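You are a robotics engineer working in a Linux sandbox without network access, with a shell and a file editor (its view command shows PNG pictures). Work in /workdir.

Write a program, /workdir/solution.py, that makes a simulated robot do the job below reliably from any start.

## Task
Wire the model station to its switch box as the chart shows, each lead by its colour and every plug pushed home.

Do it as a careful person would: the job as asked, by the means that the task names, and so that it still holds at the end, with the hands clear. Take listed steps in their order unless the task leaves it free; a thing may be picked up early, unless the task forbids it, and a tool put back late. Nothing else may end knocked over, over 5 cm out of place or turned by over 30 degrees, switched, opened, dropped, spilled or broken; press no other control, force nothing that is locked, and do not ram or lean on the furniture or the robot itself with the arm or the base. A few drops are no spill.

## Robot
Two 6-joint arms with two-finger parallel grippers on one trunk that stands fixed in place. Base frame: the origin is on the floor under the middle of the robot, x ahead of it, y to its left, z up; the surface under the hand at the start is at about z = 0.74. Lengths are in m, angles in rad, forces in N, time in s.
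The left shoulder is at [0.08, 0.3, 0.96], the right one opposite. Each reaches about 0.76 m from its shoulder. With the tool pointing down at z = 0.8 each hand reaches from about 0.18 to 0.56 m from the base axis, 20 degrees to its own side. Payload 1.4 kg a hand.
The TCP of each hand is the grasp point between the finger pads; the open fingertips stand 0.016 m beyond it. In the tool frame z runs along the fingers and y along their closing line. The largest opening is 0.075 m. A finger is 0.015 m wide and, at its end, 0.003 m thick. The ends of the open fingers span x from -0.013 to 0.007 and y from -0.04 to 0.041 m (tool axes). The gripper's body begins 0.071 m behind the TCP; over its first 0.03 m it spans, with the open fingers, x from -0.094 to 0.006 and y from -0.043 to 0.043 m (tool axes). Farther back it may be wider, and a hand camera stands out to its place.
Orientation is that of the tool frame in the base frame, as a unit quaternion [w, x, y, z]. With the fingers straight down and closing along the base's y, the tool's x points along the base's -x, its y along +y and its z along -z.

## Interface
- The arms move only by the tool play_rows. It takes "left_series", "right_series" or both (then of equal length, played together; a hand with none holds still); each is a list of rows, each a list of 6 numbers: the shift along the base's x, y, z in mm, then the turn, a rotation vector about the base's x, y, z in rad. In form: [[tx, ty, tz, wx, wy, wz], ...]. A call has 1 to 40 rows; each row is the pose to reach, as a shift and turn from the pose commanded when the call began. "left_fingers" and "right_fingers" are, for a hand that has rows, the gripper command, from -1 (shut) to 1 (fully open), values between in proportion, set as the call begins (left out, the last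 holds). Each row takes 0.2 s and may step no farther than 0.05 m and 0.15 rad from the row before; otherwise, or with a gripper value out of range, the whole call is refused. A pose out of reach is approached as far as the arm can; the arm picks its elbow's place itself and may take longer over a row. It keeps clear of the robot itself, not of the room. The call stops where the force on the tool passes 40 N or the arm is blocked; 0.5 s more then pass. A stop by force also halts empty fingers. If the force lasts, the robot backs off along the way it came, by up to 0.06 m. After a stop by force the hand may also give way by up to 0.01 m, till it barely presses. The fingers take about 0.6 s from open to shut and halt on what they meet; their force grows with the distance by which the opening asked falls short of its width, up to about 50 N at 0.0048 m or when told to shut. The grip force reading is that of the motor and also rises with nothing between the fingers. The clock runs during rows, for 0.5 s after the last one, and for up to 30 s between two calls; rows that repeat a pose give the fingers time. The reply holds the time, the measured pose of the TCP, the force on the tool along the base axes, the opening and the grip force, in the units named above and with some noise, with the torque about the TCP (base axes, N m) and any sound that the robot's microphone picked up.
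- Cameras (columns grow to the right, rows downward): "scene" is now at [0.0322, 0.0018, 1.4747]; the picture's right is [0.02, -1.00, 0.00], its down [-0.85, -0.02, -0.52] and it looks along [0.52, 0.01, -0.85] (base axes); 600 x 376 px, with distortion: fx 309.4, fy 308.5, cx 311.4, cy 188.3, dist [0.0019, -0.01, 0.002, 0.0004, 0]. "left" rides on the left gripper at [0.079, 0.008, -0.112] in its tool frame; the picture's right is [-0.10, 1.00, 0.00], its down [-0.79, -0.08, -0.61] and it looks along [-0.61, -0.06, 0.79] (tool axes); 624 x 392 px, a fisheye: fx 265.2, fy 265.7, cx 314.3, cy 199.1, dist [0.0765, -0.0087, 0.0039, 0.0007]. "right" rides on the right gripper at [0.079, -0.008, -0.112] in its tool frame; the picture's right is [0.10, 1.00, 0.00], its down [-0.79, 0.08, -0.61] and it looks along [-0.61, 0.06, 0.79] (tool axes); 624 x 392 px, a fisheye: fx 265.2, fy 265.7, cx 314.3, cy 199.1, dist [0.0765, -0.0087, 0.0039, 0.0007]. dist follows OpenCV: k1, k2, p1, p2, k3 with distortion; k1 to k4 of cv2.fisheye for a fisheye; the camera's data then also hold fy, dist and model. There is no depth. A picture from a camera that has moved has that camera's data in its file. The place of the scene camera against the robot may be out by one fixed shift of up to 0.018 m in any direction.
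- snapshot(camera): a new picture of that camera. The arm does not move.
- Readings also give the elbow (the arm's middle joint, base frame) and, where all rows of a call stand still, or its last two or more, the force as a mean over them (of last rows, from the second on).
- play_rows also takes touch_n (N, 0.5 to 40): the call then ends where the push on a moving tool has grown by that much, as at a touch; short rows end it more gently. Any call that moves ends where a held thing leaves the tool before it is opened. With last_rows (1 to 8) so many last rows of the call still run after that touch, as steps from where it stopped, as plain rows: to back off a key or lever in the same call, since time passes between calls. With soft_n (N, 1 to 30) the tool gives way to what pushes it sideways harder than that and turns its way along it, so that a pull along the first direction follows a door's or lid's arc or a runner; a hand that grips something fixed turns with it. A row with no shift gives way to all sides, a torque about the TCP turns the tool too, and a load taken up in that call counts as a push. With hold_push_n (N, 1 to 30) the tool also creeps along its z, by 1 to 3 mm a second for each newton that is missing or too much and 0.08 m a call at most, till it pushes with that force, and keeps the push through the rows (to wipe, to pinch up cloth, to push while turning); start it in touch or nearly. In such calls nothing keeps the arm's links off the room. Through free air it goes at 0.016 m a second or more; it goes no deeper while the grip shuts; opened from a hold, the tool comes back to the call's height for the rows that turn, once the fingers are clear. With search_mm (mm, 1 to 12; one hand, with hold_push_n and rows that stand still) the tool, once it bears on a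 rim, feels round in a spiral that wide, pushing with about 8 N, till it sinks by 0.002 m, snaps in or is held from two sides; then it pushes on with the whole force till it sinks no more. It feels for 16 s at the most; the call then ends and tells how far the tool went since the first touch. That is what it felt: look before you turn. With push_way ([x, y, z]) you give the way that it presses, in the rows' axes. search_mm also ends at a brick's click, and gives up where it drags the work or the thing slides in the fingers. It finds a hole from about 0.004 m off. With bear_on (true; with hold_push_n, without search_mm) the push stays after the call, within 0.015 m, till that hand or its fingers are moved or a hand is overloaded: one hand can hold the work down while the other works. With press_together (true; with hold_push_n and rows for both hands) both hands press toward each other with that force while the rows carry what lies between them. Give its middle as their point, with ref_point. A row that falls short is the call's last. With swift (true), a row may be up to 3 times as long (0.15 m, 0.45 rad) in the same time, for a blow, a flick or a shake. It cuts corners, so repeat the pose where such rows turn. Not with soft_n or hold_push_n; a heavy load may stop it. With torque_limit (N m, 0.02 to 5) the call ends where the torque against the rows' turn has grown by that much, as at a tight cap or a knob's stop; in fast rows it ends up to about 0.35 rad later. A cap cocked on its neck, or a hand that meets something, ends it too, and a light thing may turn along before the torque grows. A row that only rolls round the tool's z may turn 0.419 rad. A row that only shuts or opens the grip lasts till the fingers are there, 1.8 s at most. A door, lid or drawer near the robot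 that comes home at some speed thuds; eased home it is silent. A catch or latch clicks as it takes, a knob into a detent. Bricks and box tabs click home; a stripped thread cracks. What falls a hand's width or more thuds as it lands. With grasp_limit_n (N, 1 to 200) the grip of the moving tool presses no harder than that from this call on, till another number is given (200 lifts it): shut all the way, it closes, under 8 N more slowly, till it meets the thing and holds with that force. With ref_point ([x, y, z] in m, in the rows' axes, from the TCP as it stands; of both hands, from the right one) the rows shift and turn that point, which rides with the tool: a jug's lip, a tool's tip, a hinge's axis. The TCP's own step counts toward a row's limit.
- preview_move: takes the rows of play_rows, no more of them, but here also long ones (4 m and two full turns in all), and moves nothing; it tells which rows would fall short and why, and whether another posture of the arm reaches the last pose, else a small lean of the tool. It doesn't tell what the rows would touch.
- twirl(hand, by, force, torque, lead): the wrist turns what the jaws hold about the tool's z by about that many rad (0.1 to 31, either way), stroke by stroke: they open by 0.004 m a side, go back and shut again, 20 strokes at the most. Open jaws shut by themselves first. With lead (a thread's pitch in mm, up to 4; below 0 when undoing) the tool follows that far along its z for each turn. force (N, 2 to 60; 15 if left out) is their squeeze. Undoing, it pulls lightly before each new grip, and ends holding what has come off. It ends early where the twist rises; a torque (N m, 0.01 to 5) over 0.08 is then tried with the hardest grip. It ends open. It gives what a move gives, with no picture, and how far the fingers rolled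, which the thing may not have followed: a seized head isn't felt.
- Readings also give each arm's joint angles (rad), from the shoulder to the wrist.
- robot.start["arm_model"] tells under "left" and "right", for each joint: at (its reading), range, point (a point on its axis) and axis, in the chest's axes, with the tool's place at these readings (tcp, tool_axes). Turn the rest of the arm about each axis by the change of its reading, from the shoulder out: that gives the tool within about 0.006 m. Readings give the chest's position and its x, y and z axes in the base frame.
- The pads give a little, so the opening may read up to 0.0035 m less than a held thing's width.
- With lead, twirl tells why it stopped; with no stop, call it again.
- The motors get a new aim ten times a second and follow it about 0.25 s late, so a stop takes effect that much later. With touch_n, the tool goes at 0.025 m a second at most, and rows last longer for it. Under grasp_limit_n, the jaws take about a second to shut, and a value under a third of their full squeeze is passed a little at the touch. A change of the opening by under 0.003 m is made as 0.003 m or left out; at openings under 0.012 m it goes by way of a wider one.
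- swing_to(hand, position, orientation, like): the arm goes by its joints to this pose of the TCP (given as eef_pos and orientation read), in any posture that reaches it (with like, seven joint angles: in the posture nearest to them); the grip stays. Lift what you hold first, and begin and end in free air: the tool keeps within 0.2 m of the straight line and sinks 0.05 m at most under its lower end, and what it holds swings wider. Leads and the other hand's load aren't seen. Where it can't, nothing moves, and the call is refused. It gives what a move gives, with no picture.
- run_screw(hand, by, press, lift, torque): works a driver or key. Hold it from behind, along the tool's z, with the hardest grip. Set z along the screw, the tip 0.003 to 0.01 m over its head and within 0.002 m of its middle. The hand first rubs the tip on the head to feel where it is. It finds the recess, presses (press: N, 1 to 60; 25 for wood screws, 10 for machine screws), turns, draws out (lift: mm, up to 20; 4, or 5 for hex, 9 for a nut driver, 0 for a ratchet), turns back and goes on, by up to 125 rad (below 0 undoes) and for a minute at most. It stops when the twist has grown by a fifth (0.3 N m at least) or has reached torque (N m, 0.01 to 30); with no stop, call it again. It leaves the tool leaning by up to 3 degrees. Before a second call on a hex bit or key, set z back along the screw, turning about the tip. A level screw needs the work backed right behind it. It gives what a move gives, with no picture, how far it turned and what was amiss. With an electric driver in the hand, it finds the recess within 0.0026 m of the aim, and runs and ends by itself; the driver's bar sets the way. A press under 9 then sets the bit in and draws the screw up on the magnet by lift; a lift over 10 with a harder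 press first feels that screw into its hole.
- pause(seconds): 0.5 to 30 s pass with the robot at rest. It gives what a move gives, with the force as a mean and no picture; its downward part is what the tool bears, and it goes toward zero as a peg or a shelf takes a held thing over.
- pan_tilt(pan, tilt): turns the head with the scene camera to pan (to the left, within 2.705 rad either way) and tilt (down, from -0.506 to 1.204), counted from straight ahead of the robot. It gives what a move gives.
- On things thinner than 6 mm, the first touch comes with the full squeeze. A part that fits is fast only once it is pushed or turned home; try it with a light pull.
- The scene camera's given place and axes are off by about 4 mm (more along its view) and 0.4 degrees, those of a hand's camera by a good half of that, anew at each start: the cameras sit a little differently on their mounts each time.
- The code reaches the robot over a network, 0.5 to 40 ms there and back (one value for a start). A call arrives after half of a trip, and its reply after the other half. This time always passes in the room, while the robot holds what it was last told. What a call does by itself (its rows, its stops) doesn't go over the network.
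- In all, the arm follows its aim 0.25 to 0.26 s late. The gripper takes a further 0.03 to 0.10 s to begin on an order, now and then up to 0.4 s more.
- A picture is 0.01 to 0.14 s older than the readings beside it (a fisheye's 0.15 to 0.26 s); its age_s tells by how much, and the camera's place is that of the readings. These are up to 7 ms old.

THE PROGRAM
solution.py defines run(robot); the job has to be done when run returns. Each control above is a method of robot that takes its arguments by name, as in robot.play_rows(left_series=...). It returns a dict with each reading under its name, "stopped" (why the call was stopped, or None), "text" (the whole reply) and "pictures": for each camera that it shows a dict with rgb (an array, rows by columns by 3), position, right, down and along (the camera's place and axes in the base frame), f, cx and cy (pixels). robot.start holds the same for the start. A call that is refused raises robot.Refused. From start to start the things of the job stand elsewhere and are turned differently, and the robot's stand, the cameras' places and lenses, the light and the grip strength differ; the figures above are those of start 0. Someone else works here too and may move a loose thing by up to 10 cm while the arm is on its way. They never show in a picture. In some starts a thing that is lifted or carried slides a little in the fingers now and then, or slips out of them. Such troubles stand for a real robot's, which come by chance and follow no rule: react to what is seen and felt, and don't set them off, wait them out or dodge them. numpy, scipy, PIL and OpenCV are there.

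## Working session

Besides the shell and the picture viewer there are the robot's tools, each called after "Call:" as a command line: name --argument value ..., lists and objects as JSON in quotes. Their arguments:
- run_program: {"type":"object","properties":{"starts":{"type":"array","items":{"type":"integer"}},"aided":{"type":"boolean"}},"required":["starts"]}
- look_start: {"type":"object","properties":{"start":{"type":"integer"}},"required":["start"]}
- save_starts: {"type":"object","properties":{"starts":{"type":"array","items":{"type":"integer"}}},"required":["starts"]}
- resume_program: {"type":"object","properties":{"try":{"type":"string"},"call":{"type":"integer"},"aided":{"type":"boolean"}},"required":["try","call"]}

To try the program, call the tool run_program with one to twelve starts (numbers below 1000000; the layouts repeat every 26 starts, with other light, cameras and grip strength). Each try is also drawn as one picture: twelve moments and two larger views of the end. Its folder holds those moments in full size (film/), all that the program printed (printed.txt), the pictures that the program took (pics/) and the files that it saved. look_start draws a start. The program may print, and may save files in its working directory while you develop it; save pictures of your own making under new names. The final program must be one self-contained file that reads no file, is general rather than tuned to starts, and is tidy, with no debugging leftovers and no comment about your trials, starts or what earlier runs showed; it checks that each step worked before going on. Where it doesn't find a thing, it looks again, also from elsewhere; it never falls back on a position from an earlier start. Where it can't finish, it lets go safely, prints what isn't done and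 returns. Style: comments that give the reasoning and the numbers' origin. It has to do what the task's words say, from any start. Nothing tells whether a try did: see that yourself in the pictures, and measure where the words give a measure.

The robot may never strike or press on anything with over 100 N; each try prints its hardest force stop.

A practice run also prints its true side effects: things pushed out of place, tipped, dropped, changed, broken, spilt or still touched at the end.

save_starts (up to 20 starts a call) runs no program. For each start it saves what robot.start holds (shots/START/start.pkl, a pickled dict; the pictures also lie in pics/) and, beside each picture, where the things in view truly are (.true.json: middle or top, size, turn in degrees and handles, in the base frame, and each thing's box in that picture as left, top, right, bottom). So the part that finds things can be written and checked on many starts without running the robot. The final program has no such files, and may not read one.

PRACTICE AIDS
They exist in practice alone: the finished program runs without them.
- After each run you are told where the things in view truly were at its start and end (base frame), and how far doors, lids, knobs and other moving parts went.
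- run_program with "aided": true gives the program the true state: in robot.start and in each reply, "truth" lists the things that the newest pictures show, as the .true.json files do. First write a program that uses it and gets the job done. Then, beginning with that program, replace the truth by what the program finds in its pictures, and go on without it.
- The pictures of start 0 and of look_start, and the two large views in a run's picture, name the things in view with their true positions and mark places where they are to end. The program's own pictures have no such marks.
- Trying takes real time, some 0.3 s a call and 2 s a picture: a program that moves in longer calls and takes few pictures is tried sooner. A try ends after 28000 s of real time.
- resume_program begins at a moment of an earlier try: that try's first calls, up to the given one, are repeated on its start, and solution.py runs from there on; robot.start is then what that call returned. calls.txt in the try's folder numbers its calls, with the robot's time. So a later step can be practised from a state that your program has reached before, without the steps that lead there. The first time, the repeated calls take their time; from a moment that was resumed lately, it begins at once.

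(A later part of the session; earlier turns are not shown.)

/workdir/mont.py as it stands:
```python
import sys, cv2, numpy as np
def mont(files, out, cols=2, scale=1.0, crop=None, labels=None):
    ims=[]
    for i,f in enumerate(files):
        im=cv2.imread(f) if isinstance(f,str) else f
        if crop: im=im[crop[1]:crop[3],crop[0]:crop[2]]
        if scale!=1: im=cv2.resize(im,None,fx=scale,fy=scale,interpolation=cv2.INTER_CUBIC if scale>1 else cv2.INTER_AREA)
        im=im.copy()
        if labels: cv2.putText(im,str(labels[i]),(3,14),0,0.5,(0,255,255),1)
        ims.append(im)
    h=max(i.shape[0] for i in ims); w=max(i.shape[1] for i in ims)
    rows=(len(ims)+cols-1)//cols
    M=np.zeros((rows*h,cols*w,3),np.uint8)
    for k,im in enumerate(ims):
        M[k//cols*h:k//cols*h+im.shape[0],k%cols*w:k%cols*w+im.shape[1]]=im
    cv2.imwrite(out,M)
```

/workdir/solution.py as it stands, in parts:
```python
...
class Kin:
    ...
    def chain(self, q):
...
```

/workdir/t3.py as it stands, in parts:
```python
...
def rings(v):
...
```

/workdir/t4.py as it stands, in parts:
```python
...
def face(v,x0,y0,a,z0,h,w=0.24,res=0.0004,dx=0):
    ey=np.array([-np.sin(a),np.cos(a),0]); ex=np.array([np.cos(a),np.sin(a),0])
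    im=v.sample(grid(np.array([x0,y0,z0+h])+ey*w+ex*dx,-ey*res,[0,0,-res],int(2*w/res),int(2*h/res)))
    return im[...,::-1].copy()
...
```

```bash
cd /workdir
cat > src/a_geom.py <<'E'
import cv2
import numpy as np

TABLE = 0.74
UP = np.array([0.0, 0.0, 1.0])
rad = np.radians


# ---------------------------------------------------------------- geometry

def unit(v):
    v = np.asarray(v, float)
    return v / np.linalg.norm(v, axis=-1, keepdims=True)


def rotm(vector):
    return cv2.Rodrigues(np.array(vector, float).reshape(3, 1))[0]


def rotv(matrix):
    return cv2.Rodrigues(np.array(matrix, float))[0].ravel()


def squared_up(columns):
    """The rotation nearest to three rounded axes."""
    u, _, vt = np.linalg.svd(np.array(columns, float).T)
    return u @ vt


def wrap(angle):
    return (angle + np.pi) % (2 * np.pi) - np.pi


def heading(yaw, pitch=0.0):
    yaw, pitch = np.broadcast_arrays(yaw, pitch)
    return np.stack([np.cos(yaw) * np.cos(pitch), np.sin(yaw) * np.cos(pitch), np.sin(pitch)], -1)


def tool_axes(yaw, tilt, lean=0.0):
    """Fingers down, tilted toward the heading yaw and then leant about that heading."""
    return rotm([0, 0, yaw]) @ rotm([lean, 0, 0]) @ rotm([0, -tilt, 0]) @ np.diag([-1.0, 1.0, -1.0])


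def lattice(origin, across, down, nx, ny):
    return origin + np.arange(nx)[None, :, None] * across + np.arange(ny)[:, None, None] * down


def likeness(a, b):
    """Normalised correlation of two patches."""
    a, b = (x.reshape(-1, x.shape[2] if x.ndim == 3 else 1) for x in (a, b))
    a, b = a - a.mean(0), b - b.mean(0)
    return float((a * b).sum() / np.sqrt((a * a).sum() * (b * b).sum() + 1e-9))


def vertex(three):
    """Offset of a parabola's top from the middle one of three samples."""
    bend = 2 * three[1] - three[0] - three[2]
    return 0.5 * (three[2] - three[0]) / bend if bend > 1e-9 else 0.0


class View:
    """A picture with its camera model; p and R are the camera's place and axes."""

    def __init__(self, picture):
        self.rgb = np.asarray(picture["rgb"], np.float32)
        # Red and blue are enough to tell gold, white, green and black apart.
        self.tone = np.ascontiguousarray(self.rgb[..., ::2])
        self.given_p = np.array(picture["position"], float)
        self.given_R = squared_up([picture["right"], picture["down"], picture["along"]])
        self.p, self.R = self.given_p, self.given_R
        self.f = np.array([picture["f"], picture.get("fy", picture["f"])])
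        self.c = np.array([picture["cx"], picture["cy"]])
        self.k = np.array(picture.get("dist", np.zeros(5)), float)
        self.fisheye = picture.get("model") == "fisheye"
        self.free = np.ones(self.rgb.shape[:2], np.uint8)  # pixels that the robot does not cover
        if self.fisheye:
            rows, cols = np.indices(self.free.shape)
            self.free[np.hypot(cols - self.c[0], rows - self.c[1]) > 1.15 * self.f[0]] = 0  # black beyond the lens
        self.maps = {}

    def project(self, points):
        x, y, z = np.moveaxis((np.asarray(points, float) - self.p) @ self.R, -1, 0)
        k = self.k
        if self.fisheye:
            r = np.hypot(x, y) + 1e-12
            t = np.minimum(np.arctan2(r, z), 1.6)
            t2 = t * t
            s = t * (1 + t2 * (k[0] + t2 * (k[1] + t2 * (k[2] + t2 * k[3])))) / r
            return np.stack([x * s, y * s], -1) * self.f + self.c
        z = np.maximum(z, 0.6 * np.hypot(x, y) + 1e-9)  # the lens model folds back far outside the picture
        x, y = x / z, y / z
        r2 = x * x + y * y
        s = 1 + r2 * (k[0] + r2 * (k[1] + r2 * k[4]))
        return np.stack([x * s + 2 * k[2] * x * y + k[3] * (r2 + 2 * x * x),
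                         y * s + k[2] * (r2 + 2 * y * y) + 2 * k[3] * x * y], -1) * self.f + self.c

    @staticmethod
    def pick(image, uv):
        uv = np.asarray(uv, np.float32)
        grid = uv.reshape(-1, uv.shape[-2] if uv.ndim > 2 else 1, 2)
        values = cv2.remap(image, grid, None, cv2.INTER_LINEAR)
        return values.reshape(uv.shape[:-1] + image.shape[2:])

    def sample(self, image, points):
        return self.pick(image, self.project(points))

    def sees(self, points):
        return self.sample(self.free, points) > 0

    def cover(self, corners, margin):
        """Marks the outline of a convex solid, grown by margin pixels, as hidden."""
        hull = cv2.convexHull(np.round(self.project(corners)).astype(np.int32))
        cv2.fillConvexPoly(self.free, hull, 0)
        if margin:
            cv2.polylines(self.free, [hull], True, 0, 2 * margin)

E
cat > src/b_arm.py <<'E'

# ---------------------------------------------------------------- arms

JOINTS = [0, 1, 3, 4, 5, 6]  # the model's third joint is a dummy
# N m/rad: the slope of the torque reading over the lag behind the command, pressing on a fixed thing.
STIFFNESS = np.array([80.0, 80.0, 80.0, 10.0, 10.0, 10.0])
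# rad: how far friction lets each joint rest short of its command.
DEAD_BAND = np.array([0.003, 0.006, 0.005, 0.005, 0.005, 0.004])
# Corners of one finger in the tool frame: x, thickness, z (measured in side views).
FINGER = np.array([[0.0065, 0.002, 0.013], [-0.004, 0.002, 0.013], [0.007, 0.007, -0.008],
                   [-0.021, 0.007, -0.008], [0.008, 0.030, -0.058], [-0.064, 0.030, -0.058]])


class Chain:
    """Kinematics of one arm."""

    def __init__(self, model, chest):
        self.at = np.array(model["at"])[JOINTS]
        self.low, self.high = np.array(model["range"])[JOINTS].T
        self.points = np.array(model["point"])[JOINTS] + chest
        self.axes = unit(np.array(model["axis"])[JOINTS])
        self.tcp = np.array(model["tcp"]) + chest
        self.tool = squared_up(model["tool_axes"])

    def frames(self, q):
        """The tool's place and axes, and a point on and the direction of each joint's axis."""
        R, t, points, axes = np.eye(3), np.zeros(3), [], []
        for point, axis, angle in zip(self.points, self.axes, q - self.at):
            points.append(R @ point + t)
            axes.append(R @ axis)
            R = R @ rotm(axis * angle)
            t = points[-1] - R @ point
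        return R @ self.tcp + t, R @ self.tool, np.array(points), np.array(axes)

    def pose(self, q):
        return self.frames(q)[:2]

    def jacobian(self, q, at):
        _, _, points, axes = self.frames(q)
        return np.vstack([np.cross(axes, at - points).T, axes.T])

    def weight_torques(self, q):
        """Gravity's torque on each joint, for a rough guess of the links' masses (kg)."""
        p, R, points, axes = self.frames(q)
        links = [(1.0, points[1:3].mean(0)), (0.9, points[2:4].mean(0)), (0.4, points[3:5].mean(0)),
                 (0.4, points[5]), (0.7, p - 0.12 * R[:, 2])]
        torques = np.zeros(6)
        for n, (mass, middle) in enumerate(links, 2):
            torques[:n] += (np.cross(middle - points[:n], -9.8 * mass * UP) * axes[:n]).sum(1)
        return torques

    def solve(self, p, R, q=None):
        """Joint angles for a tool pose, elbow up, whatever the joints' limits; None if out of reach."""
        if q is None:
            swing = np.arctan2(*(p - 0.24 * R[:, 2] - self.points[0])[1::-1])
            roll = wrap(np.arctan2(-R[0, 1], R[1, 1]) - swing)
            q = np.array([swing * self.axes[0, 2], 0.6, 1.4, 0.6, 1.57, -roll * self.axes[0, 2]])
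        for _ in range(25):
            at, turned, points, axes = self.frames(q)
            miss = np.r_[p - at, 0.2 * rotv(R @ turned.T)]  # 0.2 m, the hand's length, weighs turn against shift
            if np.abs(miss).max() < 3e-5:
                return q
            J = np.vstack([np.cross(axes, at - points).T, 0.2 * axes.T])
            step = np.linalg.solve(J.T @ J + 2e-5 * np.eye(6), J.T @ miss)
            q = q + step * min(1.0, 0.5 / np.abs(step).max())
            q[2] = max(q[2], 0.05)
        return None

    def room(self, q):
        """rad left to the nearest joint limit; an elbow under 0.3 rad counts as stretched out."""
        return min((q - self.low).min(), (self.high - q).min(), q[2] - 0.3)


class Arm:
    """Moves one arm in terms of where its hand truly is."""

    # Unknowns per arm and their spread: joint zeros (rad), sag (rad per N m), camera mount (m, rad).
    MEAN = np.r_[np.zeros(6), 0, 0.002, 0, 0.009, 0.006, 0, np.zeros(6)]
    SPREAD = np.r_[[0.03] * 6, 1e-5, 0.002, 0.002, 0.01, 0.01, 0.01, [0.0025] * 3, [0.004] * 3]

    def __init__(self, robot, side):
        self.robot, self.side = robot, side
        self.sign = 1 if side == "left" else -1
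        self.chain = Chain(robot.start["arm_model"][side], np.array(robot.start["chest position"]))
        self.errors = self.MEAN.copy()
        self.rest = (np.zeros(3), np.eye(3))  # what the newest picture showed beyond the model
        self.read(robot.start)
        self.command = self.q.copy()
        self.opening = self.gap

    def read(self, reply):
        w, *xyz = unit(reply[self.side + "_orientation"])
        R = rotm(unit(xyz) * 2 * np.arctan2(np.linalg.norm(xyz), w))
        # The pose reads finer than the joint angles do.
        rough = np.array(reply[self.side + "_joint angles"])[JOINTS]
        fine = self.chain.solve(np.array(reply[self.side + "_eef_pos"]), R, rough)
        self.q = rough if fine is None else fine
        self.gap = reply[self.side + "_finger_gap"]
        self.force = np.array(reply[self.side + "_force"])
        self.reply = reply

    def offsets(self, q):
        return self.errors[:6] + self.errors[6:12] * self.chain.weight_torques(q)

    def pose(self, q=None):
        q = self.q if q is None else q
        p, R = self.chain.pose(q + self.offsets(q))
        shift, turn = self.rest
        return turn @ p + shift, turn @ R

    def angles(self, p, R, near=None):
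        """Motor angles that truly bring the tool to this pose, or None."""
        shift, turn = self.rest
        q = self.chain.solve(turn.T @ (p - shift), turn.T @ R, near)
        return None if q is None else q - self.offsets(q - self.errors[:6])

    def room(self, p, R):
        q = self.angles(p, R)
        return -1.0 if q is None else self.chain.room(q)

    def bracing(self, q, force, at):
        """How far the command must lead the joints for the hand to exert just this force at a point."""
        return self.chain.jacobian(q, at)[:3].T @ force / STIFFNESS

    def play(self, commands, opening=None, step=0.04, hold=1, **options):
        """Runs the joints through these commands, step m a row at most. False if the robot stopped it."""
        path, last = [], self.command
        for q in commands:
            n = 1
            while True:
                qs = [last + (q - last) * k / n for k in range(n + 1)]
                poses = [self.chain.pose(x) for x in qs]
                # 0.13 rad leaves a margin to the 0.15 rad that a row may turn.
                excess = max(max(np.linalg.norm(b[0] - a[0]) / step, np.linalg.norm(rotv(b[1] @ a[1].T)) / 0.13)
                             for a, b in zip(poses, poses[1:]))
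                if excess <= 1:
                    break
                n = int(np.ceil(n * excess))
            path += list(zip(qs[1:], poses[1:]))
            last = q
        path += path[-1:] * hold
        if opening is not None:
            self.opening = opening
            options[self.side + "_fingers"] = float(np.clip(2 * opening / 0.075 - 1, -1, 1))
        while path:
            p0, R0 = self.chain.pose(self.command)
            # Rotation vectors stay unambiguous while a call turns by well under half a turn.
            count = next((k for k, (_, (_, R)) in enumerate(path[:40]) if np.trace(R @ R0.T) < -0.5), 40)
            part, path = path[:count], path[count:]
            rows = [np.r_[1000 * (p - p0), rotv(R @ R0.T)].round(5).tolist() for _, (p, R) in part]
            self.read(self.robot.play_rows(**{self.side + "_series": rows}, **options))
            TRACE(self, part[-1][0])
            if self.reply["stopped"]:
                self.command = self.q.copy()
                return False
            self.command = part[-1][0]
        return True

    def go(self, poses, **options):
        """Moves through tool poses on straight lines."""
        p0, R0 = self.pose()
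        q, commands = self.q, []
        for p, R in poses:
            end = self.angles(p, R)
            if end is None:
                return False
            n = int(np.ceil(np.linalg.norm(p - p0) / 0.04))
            start, turn = q, rotv(R @ R0.T)
            for k in np.arange(1, n) / n:
                # The turn follows the joints, so that the wrist goes round the way it can.
                between = start + (end - start) * k
                q = self.angles(p0 + (p - p0) * k, self.pose(between)[1], between)
                commands.append(between if q is None or self.chain.room(q) < 0 else q)
            commands.append(end)
            q, p0, R0 = end, p, R
        return self.play(commands, **options)

    def settle(self, p, R, within=0.0007, tries=6, **options):
        """Creeps up on a pose against the joints' friction; returns the miss that is left."""
        goal = self.angles(p, R, self.q)
        if goal is None:
            return 1.0
        for _ in range(tries):
            if np.linalg.norm(self.pose()[0] - p) < within:
                break
            miss, lead = goal - self.q, self.command - self.q
            way = np.sign(miss)
            # A joint that has to move gets the dead band on top; the others are left unloaded.
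            lead = np.where(np.abs(miss) > 0.0008, way * np.clip(way * lead, 0.7 * DEAD_BAND, 3 * DEAD_BAND), 0.5 * lead)
            self.play([goal + lead], **options)
        return np.linalg.norm(self.pose()[0] - p)

    def fingers(self, pose=None, gap=None):
        """The corners of both fingers in the base frame."""
        p, R = pose or self.pose()
        half = (self.gap if gap is None else gap) / 2
        corners = np.vstack([FINGER * [1, 0, 1], FINGER]) + [0, half, 0]
        return [(corners * [1, s, 1]) @ R.T + p for s in (1, -1)]

    def place(self, view):
        """Puts a picture's camera where the model of the arm's errors says it is."""
        p0, R0 = self.chain.pose(self.q)
        p, R = self.pose()
        view.p = p + R @ (R0.T @ (view.given_p - p0) + self.errors[12:15])
        view.R = R @ rotm(self.errors[15:]) @ R0.T @ view.given_R

    def sensitivity(self, view):
        """Shift and turn of the camera for a change in each unknown."""
        J = self.chain.jacobian(self.q + self.offsets(self.q), view.p)
        return np.hstack([J, J * self.chain.weight_torques(self.q), np.kron(np.eye(2), self.pose()[1])])

    def snapshot(self):
        view = View(self.robot.snapshot(camera=self.side)["pictures"][self.side])
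        self.place(view)
        for finger in self.fingers():
            view.cover(finger, 2)
        view.free[int(0.74 * len(view.free)):] = 0  # the gripper's body fills the bottom of the picture
        return view

E
cat > src/c_rig.py <<'E'

# ---------------------------------------------------------------- station and switch box

CELL = 0.0006  # m a pixel in straightened faces: about what a hand's camera resolves when close


class Unit:
    """The station or the box. pose is x, y and yaw of the foot of its front's middle; local x leads into it."""

    def __init__(self, pitch, socket_z, width, height, depth):
        self.pitch, self.socket_z = pitch, socket_z
        self.width, self.height, self.depth = width, height, depth
        self.pose = np.zeros(3)

    def world(self, local, pose=None):
        x, y, yaw = self.pose if pose is None else pose
        return np.asarray(local, float) @ rotm(yaw * UP).T + [x, y, TABLE]

    def local(self, points):
        return (np.asarray(points, float) - [*self.pose[:2], TABLE]) @ rotm(self.pose[2] * UP)

    def socket(self, k):
        """Socket k, counted from the left and from 0."""
        return self.world([0, (3 - k) * self.pitch, self.socket_z])

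    def distance(self, points):
        """Of points from the unit's block."""
        half = np.array([self.depth, self.width, self.height]) / 2
        return np.linalg.norm(np.maximum(np.abs(self.local(points) - half * [1, 0, 1]) - half, 0), axis=-1)


class Face:
    """A unit's front or top as a straightened picture, with marks that can be found again."""

    RIM = 50   # cells around the face
    HALF = 15  # a mark is a patch of 19 mm, enough for a socket's ring

    def __init__(self, owner, top=False):
        self.owner = owner
        rim = self.RIM * CELL
        self.across = np.array([0, -CELL, 0])
        if top:
            self.normal, self.down, tall = UP, np.array([-CELL, 0, 0]), owner.depth
            self.origin = np.array([owner.depth + rim, owner.width / 2 + rim, owner.height])
        else:
            self.normal, self.down, tall = np.array([-1.0, 0, 0]), -CELL * UP, owner.height
            self.origin = np.array([0, owner.width / 2 + rim, owner.height + rim])
        self.points = lattice(self.origin, self.across, self.down,
                              int(owner.width / CELL) + 2 * self.RIM, int(tall / CELL) + 2 * self.RIM)
        self.texture, self.marks = None, []

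    def cell(self, local):
        return tuple(int(round((local - self.origin) @ way / CELL ** 2)) for way in (self.across, self.down))

    def sketch(self, labels):
        """Draws a front from its measures: 14.6 mm gold rings, on the station in 59 by 40 mm white labels."""
        owner = self.owner
        y, z = self.points[..., 1], self.points[..., 2]
        dy, dz = (y / owner.pitch + 0.5) % 1 * owner.pitch - owner.pitch / 2, z - owner.socket_z
        beyond = np.abs(y) > 3.5 * owner.pitch
        layers = [(np.minimum(owner.width / 2 - np.abs(y), z), (0.15, 0.15) if labels else (0.85, 0.85))]
        if labels:
            layers += [(np.minimum(0.0295 - np.abs(dy), 0.0198 - np.abs(dz - 0.0047)) - beyond, (1, 1)),
                       (np.minimum(0.026 - np.abs(dy), 0.005 - np.abs(dz - 0.0175)) - beyond, (0.65, 0.65))]
        layers += [(0.0073 - np.hypot(dy, dz) - beyond, (0.8, 0.25)),
                   (0.0022 - np.hypot(dy, dz) - beyond, (0.15, 0.15))]
        image = np.full(y.shape + (2,), (0.9, 0.75))  # the table's tone
        for depth, tone in layers:
            image += np.clip(depth / CELL + 0.5, 0, 1)[..., None] * (tone - image)
        self.texture = cv2.GaussianBlur(image.astype(np.float32), (0, 0), 1.5)
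        self.marks = [self.cell([0, k * owner.pitch, owner.socket_z]) for k in range(-3, 4)]
        if labels:
            self.marks += [self.cell([0, (k + 0.5) * owner.pitch, owner.socket_z - 0.013]) for k in range(-4, 4)]

    def learn(self, views, marks):
        """Takes the lettering from pictures, so that the face can be tracked when plugs hide its rings."""
        total, weights = 0.0, 1e-9
        for view in views:
            points = self.owner.world(self.points)
            rays = self.owner.local(view.p) - self.points
            # Near and square views show the most detail.
            weight = view.sees(points) * (np.maximum(rays @ self.normal, 0) / (rays ** 2).sum(-1) ** 1.25) ** 3
            weight = cv2.GaussianBlur(cv2.erode(weight, np.ones((15, 15))), (0, 0), 3)[..., None]
            total, weights = total + weight * view.sample(view.tone, points), weights + weight
        self.texture = (total / weights).astype(np.float32)
        self.marks = self.marks + [self.cell(mark) for mark in marks]

    def matches(self, view, reach):
        """Looks for each mark within reach (m) of where it should be: (unit, place on it, pixel)."""
        if not self.marks:
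            return []
        h, r = self.HALF, int(reach / CELL)
        cols, rows = np.array(self.marks).T
        places = self.points[rows, cols]
        facing = unit(self.owner.local(view.p) - places) @ self.normal > 0.22
        found = []
        for i, j, place, ok in zip(cols, rows, places, facing & view.sees(self.owner.world(places))):
            if not ok:
                continue
            corner = place - (h + r) * (self.across + self.down)
            side = 2 * (h + r) + 1
            patch = view.sample(view.tone, self.owner.world(lattice(corner, self.across, self.down, side, side)))
            fit = cv2.matchTemplate(patch, self.texture[j - h:j + h + 1, i - h:i + h + 1], cv2.TM_CCOEFF_NORMED)
            _, score, _, (a, b) = cv2.minMaxLoc(fit)
            if score > 0.78 and 0 < a < 2 * r and 0 < b < 2 * r:
                seen = (place + (a - r + vertex(fit[b, a - 1:a + 2])) * self.across
                        + (b - r + vertex(fit[b - 1:b + 2, a])) * self.down)
                found.append((self.owner, place, view.project(self.owner.world(seen))))
        return found

    def slide(self, view, pose, sideways, upward):
        """Slides the whole face in its plane over a picture: the best likeness and its shift."""
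        k = 4
        cut = np.s_[self.RIM:-self.RIM + 12:k, self.RIM - 12:-self.RIM + 12:k]
        model = np.ascontiguousarray(cv2.GaussianBlur(self.texture, (0, 0), 2.5)[cut])
        nx, ny = int(sideways / CELL / k), int(upward / CELL / k)
        corner = self.points[cut][0, 0] - k * (nx * self.across + ny * self.down)
        points = lattice(corner, k * self.across, k * self.down, model.shape[1] + 2 * nx, model.shape[0] + 2 * ny)
        fit = cv2.matchTemplate(view.sample(view.tone, self.owner.world(points, pose)), model, cv2.TM_CCOEFF_NORMED)
        _, score, _, (a, b) = cv2.minMaxLoc(fit)
        return score, k * ((a - nx) * self.across + (b - ny) * self.down)


class Rig:
    """Station and box, which are screwed down and so also serve to calibrate the arms.

    One Kalman filter holds their poses and both arms' errors; every picture that shows them improves it.
    """

    GAP = 0.106  # from the box's front to the station's, as built; refined by the filter
    # What the model of an arm leaves unexplained in one picture (m, rad).
    UNEXPLAINED = np.array([0.0007] * 3 + [0.0025] * 3)

    def __init__(self, arms):
        self.arms = arms
        self.station = Unit(pitch=0.062, socket_z=0.055, width=0.454, height=0.080, depth=0.13)
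        self.box = Unit(pitch=0.042, socket_z=0.0155, width=0.316, height=0.031, depth=0.04)
        self.front, self.box_front, self.box_top = Face(self.station), Face(self.box), Face(self.box, top=True)
        self.front.sketch(labels=True)
        self.box_front.sketch(labels=False)
        # The scene camera places both to 15 mm and 1 degree, and much better against each other.
        both, each = np.diag([0.015, 0.015, 0.02]) ** 2, np.diag([0.002, 0.002, 0.005]) ** 2
        self.information = np.diag(np.r_[np.ones(6), Arm.SPREAD, Arm.SPREAD] ** -2.0)
        self.information[:6, :6] = np.linalg.inv(np.block([[both + each, both], [both, both + each]]))

    @property
    def state(self):
        return np.r_[self.station.pose, self.box.pose, self.arms[0].errors, self.arms[1].errors]

    @state.setter
    def state(self, x):
        self.station.pose, self.box.pose, self.arms[0].errors, self.arms[1].errors = np.split(x.copy(), [3, 6, 24])

    def locate(self, view):
        """The station's pose in a scene picture, coarse to fine, and how well it fits."""
        best, pose = -1.0, np.array([0.52, 0.0, 0.0])
        for depth, turn, count, sideways in ((0.20, 0.4, (41, 11), 0.3), (0.008, 0.05, (9, 11), 0.015)):
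            start = pose
            for dx in np.linspace(-depth, depth, count[0]):
                for yaw in np.linspace(-turn, turn, count[1]):
                    trial = start + [dx, 0, yaw]
                    score, shift = self.front.slide(view, trial, sideways, 0)
                    if score > best:
                        best, pose = score, np.r_[self.station.world(shift, trial)[:2], trial[2]]
        return pose, best

    def set(self, pose):
        self.station.pose = pose.copy()
        self.box.pose = np.r_[self.station.world([-self.GAP, 0, 0])[:2], pose[2]]

    def aim(self, view):
        """Turns an uncalibrated camera, which may be 6 degrees off, till the station's front fits."""
        middle, start = self.station.socket(3), view.R
        ray, best = unit(middle - view.p), (-1.0, start)
        for roll in rad([-5, -2.5, 0, 2.5, 5]):
            view.R = rotm(ray * roll) @ start
            score, shift = self.front.slide(view, self.station.pose, 0.055, 0.055)
            seen = unit(self.station.world(self.station.local(middle) + shift) - view.p)
            if score > best[0]:
                best = score, rotm(np.cross(seen, ray)) @ view.R
        view.R = best[1]

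    def track(self, arm, view, first=False):
        """Corrects the camera's pose and the filter by the marks in a picture. False if too few fit."""
        before, rest = self.state, arm.rest
        if first:
            self.aim(view)
        for reach in (0.012, 0.005, 0.003) if first else (0.007, 0.003):
            found = [m for face in (self.front, self.box_front, self.box_top) for m in face.matches(view, reach)]
            if len(found) < 7:
                break
            information, misses = self.adjust(arm, view, found, before)
        else:
            good = int((misses < 1.2).sum())
            view.fit = (good, len(found), float(np.median(misses)))
            if good >= max(7, 0.6 * len(found)):
                self.information = information
                return True
        self.state, arm.rest = before, rest
        arm.place(view)
        return False

    def adjust(self, arm, view, found, before):
        """Gauss-Newton on the filter's state and this picture's own six unknowns, deaf to wrong matches."""
        n = len(before)
        prior = np.zeros((n + 6, n + 6))
        prior[:n, :n], prior[n:, n:] = self.information, np.diag(self.UNEXPLAINED ** -2)
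        pixels = np.array([m[2] for m in found])
        first = 6 + 18 * self.arms.index(arm)
        change = np.zeros(n + 6)
        for scale in (30, 8, 3, 1.5, 0.8, 0.6, 0.6, None):
            self.state = before + change[:n]
            arm.rest = (np.zeros(3), np.eye(3))
            arm.place(view)
            turn = rotm(change[n + 3:])
            arm.rest = (view.p + change[n:n + 3] - turn @ view.p, turn)
            arm.place(view)
            points = np.array([owner.world(place) for owner, place, _ in found])
            at = view.project(points)
            misses = np.linalg.norm(pixels - at, axis=1)
            if scale is None:
                break
            slope = np.stack([(view.project(points + 1e-5 * e) - at) / 1e-5 for e in np.eye(3)], -1)
            H = np.zeros((len(found), 2, n + 6))
            H[..., n:] = np.concatenate([-slope, np.cross(slope, (points - view.p)[:, None])], -1)
            H[..., first:first + 18] = H[..., n:] @ arm.sensitivity(view)
            for row, point, gradient, (owner, _, _) in zip(H, points, slope, found):
                k = 0 if owner is self.station else 3
                row[:, k:k + 2] = gradient[:, :2]
                row[:, k + 2] = gradient @ np.cross(UP, point - owner.world([0, 0, 0]))
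            # Marks match to about 0.4 pixels.
            weights = np.repeat(1 / (1 + (misses / scale) ** 2), 2) / 0.4 ** 2
            H = H.reshape(-1, n + 6)
            total = prior + H.T * weights @ H
            change += np.linalg.solve(total, H.T * weights @ (pixels - at).ravel() - prior @ change)
        return total[:n, :n] - total[:n, n:] @ np.linalg.solve(total[n:, n:], total[n:, :n]), misses

    def learn(self, views):
        station, box = self.station, self.box
        self.front.learn(views, [[0, k * station.pitch + dy, station.socket_z + 0.0145]
                                 for k in range(-3, 4) for dy in (-0.016, 0.016)])
        self.box_top.learn(views, [[0.0145, k * box.pitch, box.height] for k in range(-3, 4)]
                           + [[0.03, dy, box.height] for dy in (-0.03, -0.01, 0.01, 0.03)])

E
cat > t12.py <<'E'
import pickle,time,sys
from mont import *
for f in ('a_geom','b_arm','c_rig'): exec(open(f'src/{f}.py').read())
np.set_printoptions(precision=4,suppress=True,linewidth=200)
class Fake:
    def snapshot(s,camera): return s.next
for s in map(int,sys.argv[1:]):
    st,L=pickle.load(open(f'runs/005_start{s}/log.pkl','rb'))
    rb=Fake(); rb.start=st
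    arms=[Arm(rb,'left'),Arm(rb,'right')]; rig=Rig(arms)
    t=time.time(); pose,sc=rig.locate(View(L[0]['pictures']['scene'])); print(pose,sc,time.time()-t); rig.set(pose)
    V=[]; seen=set(); out=[]
    for k in [3,9,8,4,5,6,7,19,25,24,20,21,22,23,0,1,2,10,11,12,13,14,15,16,17,18,26,27,28,29,30,31,32]:
        if k==0: rig.learn(V); continue
        l=L[k]; a=arms[l['hand']=='right']; a.read(l['read']); rb.next=l; a.rest=(np.zeros(3),np.eye(3))
        v=a.snapshot(); p0,R0=v.p,v.R; t=time.time()
        ok=rig.track(a,v,first=a.side not in seen)
        if ok: seen.add(a.side); V.append(v)
        out.append(f'{k}:{"%d/%d,%.2f"%v.fit if hasattr(v,"fit") else ""}{"" if ok else " FAIL"} {np.linalg.norm(v.p-p0)*1000:.1f}mm {np.degrees(np.linalg.norm(rotv(v.R@R0.T))):.2f}')
    print(' | '.join(out),time.time()-t)
    print(rig.station.pose,rig.station.local(rig.box.world([0,0,0])),rig.box.pose[2]-rig.station.pose[2],arms[0].errors[12:15],arms[1].errors[12:15])
ims=[np.dstack([f.texture[...,1],f.texture[...,0]*.5+f.texture[...,1]*.5,f.texture[...,0]]).astype(np.uint8) for f in (rig.front,rig.box_top)]
for im,f in zip(ims,(rig.front,rig.box_top)):
    for m in f.marks: cv2.circle(im,m,1,(0,0,255),-1)
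    cv2.rectangle(im,(50,50),(im.shape[1]-50,im.shape[0]-50),(255,0,0),1)
im=V[-3].rgb[...,::-1].astype(np.uint8).copy(); im[V[-3].free==0,2]+=60
mont(ims+[im[100:330]],'v/a.png',1)
E
python3 t12.py 4 9 3 1
```

```text
[ 0.542   0.0024 -0.01  ] 0.9248146414756775 2.4455244541168213
3: FAIL 0.0mm 0.00 | 9: FAIL 0.0mm 0.00 | 8: FAIL 0.0mm 0.00 | 4: FAIL 0.0mm 0.00 | 5: FAIL 0.0mm 0.00 | 6: FAIL 0.0mm 0.00 | 7: FAIL 0.0mm 0.00 | 19: FAIL 0.0mm 0.00 | 25: FAIL 0.0mm 0.00 | 24: FAIL 0.0mm 0.00 | 20: FAIL 0.0mm 0.00 | 21:10/10,0.14 8.0mm 3.82 | 22:9/10,0.13 1.6mm 0.25 | 23:11/11,0.11 5.3mm 0.19 | 1:9/11,0.40 12.9mm 3.99 | 2:19/21,0.62 8.2mm 0.77 | 10:21/29,0.63 4.2mm 0.86 | 11:6/9,0.53 FAIL 0.0mm 0.00 | 12: FAIL 0.0mm 0.00 | 13:8/8,0.50 1.6mm 0.31 | 14:14/21,0.76 2.4mm 0.44 | 15:7/12,0.58 FAIL 0.0mm 0.00 | 16:16/20,0.55 0.6mm 0.15 | 17:14/14,0.36 1.0mm 0.35 | 18:19/21,0.50 2.4mm 0.33 | 26:23/26,0.65 2.7mm 0.49 | 27:7/9,0.14 1.3mm 0.13 | 28: FAIL 0.0mm 0.00 | 29:9/15,1.17 4.5mm 0.53 | 30:18/22,0.49 2.0mm 0.29 | 31:13/13,0.41 0.6mm 0.12 | 32:19/22,0.60 2.0mm 0.12 0.09857320785522461
[ 0.5343 -0.0117  0.0008] [-0.1053  0.0128  0.    ] 0.003185560357567443 [-0.0032  0.      0.0018] [-0.0008 -0.0023  0.0006]
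[0.468  0.0144 0.    ] 0.9233641028404236 3.506798267364502
3:22/22,0.33 8.0mm 3.66 | 9:15/15,0.33 5.3mm 0.40 | 8:22/22,0.31 0.8mm 0.26 | 4:17/17,0.14 1.1mm 0.17 | 5:19/19,0.24 1.0mm 0.11 | 6:18/18,0.32 1.1mm 0.11 | 7:19/19,0.23 1.3mm 0.21 | 19:22/22,0.26 11.4mm 3.84 | 25:15/15,0.39 2.2mm 0.24 | 24:21/21,0.28 1.0mm 0.52 | 20:18/18,0.20 2.2mm 0.46 | 21:18/18,0.28 0.5mm 0.09 | 22:17/17,0.22 1.1mm 0.19 | 23:18/18,0.27 1.2mm 0.10 | 1: FAIL 0.0mm 0.00 | 2:19/23,0.78 2.0mm 0.50 | 10:15/22,0.42 1.8mm 0.36 | 11:7/7,0.21 1.5mm 0.27 | 12: FAIL 0.0mm 0.00 | 13:17/18,0.56 2.9mm 0.44 | 14:18/30,0.96 2.4mm 0.36 | 15:13/21,0.81 1.8mm 0.46 | 16:20/31,0.93 1.7mm 0.32 | 17: FAIL 0.0mm 0.00 | 18: FAIL 0.0mm 0.00 | 26:13/23,0.56 FAIL 0.0mm 0.00 | 27:12/14,0.42 4.0mm 0.50 | 28: FAIL 0.0mm 0.00 | 29:13/19,1.06 1.5mm 0.32 | 30:20/30,0.59 0.9mm 0.38 | 31:18/20,0.59 0.3mm 0.49 | 32:17/23,0.51 1.5mm 0.45 0.19343042373657227
[ 0.4778 -0.0091 -0.0112] [-0.1052  0.0003  0.    ] -0.0005416175237147967 [ 0.0032 -0.0001 -0.0014] [-0.0005 -0.0041  0.0023]
[ 0.486  -0.0576 -0.01  ] 0.9020144939422607 2.8108322620391846
3:20/20,0.29 6.3mm 1.90 | 9:15/15,0.37 1.6mm 0.20 | 8:18/18,0.32 1.9mm 0.52 | 4:17/17,0.25 1.1mm 0.51 | 5:17/17,0.23 2.0mm 0.50 | 6:17/17,0.21 1.4mm 0.19 | 7:16/16,0.36 1.5mm 0.27 | 19:22/22,0.44 18.5mm 3.55 | 25:15/15,0.50 0.8mm 0.24 | 24:22/22,0.47 1.3mm 0.25 | 20:17/17,0.29 1.5mm 0.08 | 21:19/19,0.36 1.2mm 0.12 | 22:18/18,0.39 1.1mm 0.29 | 23:20/20,0.31 1.2mm 0.18 | 1:23/23,0.27 1.1mm 0.31 | 2:32/32,0.27 0.3mm 0.18 | 10:23/23,0.32 0.9mm 0.32 | 11:7/7,0.30 0.5mm 0.27 | 12: FAIL 0.0mm 0.00 | 13:20/20,0.31 1.5mm 0.24 | 14:31/31,0.41 1.2mm 0.22 | 15:23/23,0.43 1.7mm 0.10 | 16:34/34,0.25 0.3mm 0.12 | 17:26/26,0.36 0.7mm 0.18 | 18:33/34,0.37 0.8mm 0.16 | 26:21/22,0.37 0.7mm 0.05 | 27:16/16,0.30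 0.7mm 0.30 | 28:11/11,0.22 0.8mm 0.21 | 29:22/22,0.40 0.5mm 0.20 | 30:27/28,0.38 0.6mm 0.14 | 31:24/24,0.34 0.8mm 0.11 | 32:32/33,0.37 0.6mm 0.05 0.1089317798614502
[ 0.472  -0.0384  0.0304] [-0.105  0.     0.   ] 0.00043973739592550326 [0.0025 0.0004 0.0016] [ 0.0034  0.0009 -0.0012]
[ 0.53   -0.0048  0.    ] 0.9292191863059998 2.588789224624634
3:20/20,0.33 5.0mm 1.72 | 9:22/22,0.41 4.1mm 0.26 | 8:21/21,0.38 1.8mm 0.31 | 4:13/13,0.25 1.9mm 0.33 | 5:16/16,0.26 1.1mm 0.16 | 6:15/15,0.26 0.6mm 0.26 | 7:18/18,0.33 1.6mm 0.28 | 19:20/20,0.22 13.4mm 2.42 | 25:21/21,0.25 0.5mm 0.10 | 24:19/19,0.28 0.6mm 0.21 | 20:13/13,0.15 1.7mm 0.17 | 21:13/13,0.21 1.2mm 0.26 | 22:15/15,0.26 0.8mm 0.22 | 23:17/17,0.33 2.0mm 0.18 | 1:10/10,0.43 1.7mm 0.53 | 2:21/25,0.58 1.5mm 0.43 | 10:24/31,0.62 1.1mm 0.68 | 11:10/11,0.31 0.8mm 0.35 | 12: FAIL 0.0mm 0.00 | 13:11/12,0.66 3.3mm 0.24 | 14:17/19,0.55 2.8mm 0.50 | 15:12/13,0.53 1.2mm 0.43 | 16:21/23,0.43 1.1mm 0.24 | 17: FAIL 0.0mm 0.00 | 18:21/28,0.47 0.9mm 0.61 | 26:27/38,0.69 1.7mm 0.80 | 27:8/9,0.60 1.7mm 0.76 | 28:7/7,0.21 0.7mm 0.28 | 29:10/11,0.64 1.3mm 0.21 | 30:14/21,0.67 1.0mm 0.27 | 31:9/14,0.67 1.3mm 0.30 | 32:21/29,0.56 1.0mm 0.36 0.09700703620910645
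[ 0.5166 -0.0096 -0.0136] [-0.1052  0.0002  0.    ] -0.0005224195244921612 [ 0.0028 -0.0021 -0.0019] [ 0.0027 -0.003   0.0015]
```

View /workdir/v/a.png

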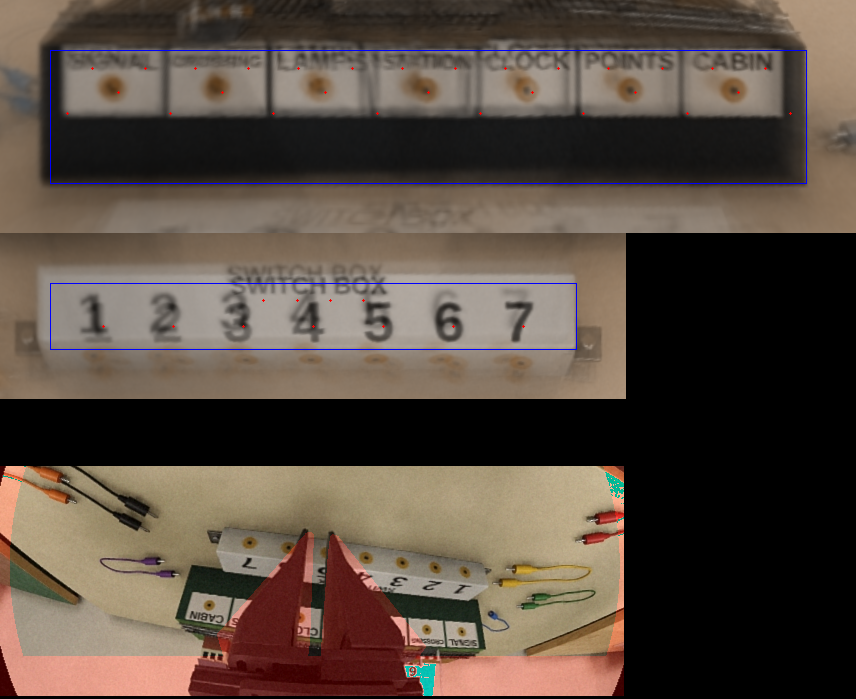

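```bash
cd /workdir; python3 - <<'E'
s=open('src/c_rig.py').read()
a=s.index('    def learn(self, views, marks):'); b=s.index('    def matches(')
s=s[:a]+'''    def gather(self, view):
        """Adds a tracked picture to the face's mean picture; near and square views count most."""
        points = self.owner.world(self.points)
        rays = self.owner.local(view.p) - self.points
        weight = view.sees(points) * (np.maximum(rays @ self.normal, 0) / (rays ** 2).sum(-1) ** 1.25) ** 3
        weight = cv2.GaussianBlur(cv2.erode(weight, np.ones((15, 15))), (0, 0), 3)[..., None]
        self.total, self.weights = self.total + weight * view.sample(view.tone, points), self.weights + weight

    def learn(self, marks):
        """Adds marks in the lettering, so that the face can be tracked when plugs hide its rings."""
        self.texture = (self.total / self.weights).astype(np.float32)
        self.marks = self.marks + [self.cell(mark) for mark in marks]

'''+s[b:]
s=s.replace("        self.texture, self.marks = None, []\n","        self.texture, self.marks = None, []\n        self.total, self.weights = 0.0, 1e-9\n")
s=s.replace("def learn(self, views):","def learn(self):").replace(".learn(views, ",".learn(").replace("GAP = 0.106","GAP = 0.105")
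open('src/c_rig.py','w').write(s)
s=open('t12.py').read()
s=s.replace("rig.learn(V)","rig.learn()").replace("V.append(v)","V.append(v); (rig.box_top.marks or (rig.front.gather(v),rig.box_top.gather(v)))")
open('t12.py','w').write(s)
E
sed -i 's/> 1.15 \* self.f/> 1.19 * self.f/' src/a_geom.py
cat > t13.py <<'E'
import sys; sys.argv=['',]; 
exec(open('t12.py').read().split('for s in map')[0])
st,L=pickle.load(open(f'runs/005_start4/log.pkl','rb'))
rb=Fake(); rb.start=st
arms=[Arm(rb,'left'),Arm(rb,'right')]; rig=Rig(arms); rig.set(np.array([0.542,0.0024,-0.01]))
l=L[3]; a=arms[0]; a.read(l['read']); rb.next=l; v=a.snapshot(); R0=v.R
rig.aim(v); print(np.degrees(rotv(v.R@R0.T)))
print(len(rig.front.matches(v,0.012)),len(rig.box_front.matches(v,0.012)))
ims=[v.sample(v.rgb,f.owner.world(f.points)).astype(np.uint8)[...,::-1] for f in (rig.front,rig.box_front)]
t=rig.front.texture; ims.append((np.dstack([t[...,1],t.mean(2),t[...,0]])*150).astype(np.uint8))
mont(ims,'v/a.png',1)
E
python3 t13.py
```

```text
[ 0.8572 -4.732   4.8005]
4 0
```

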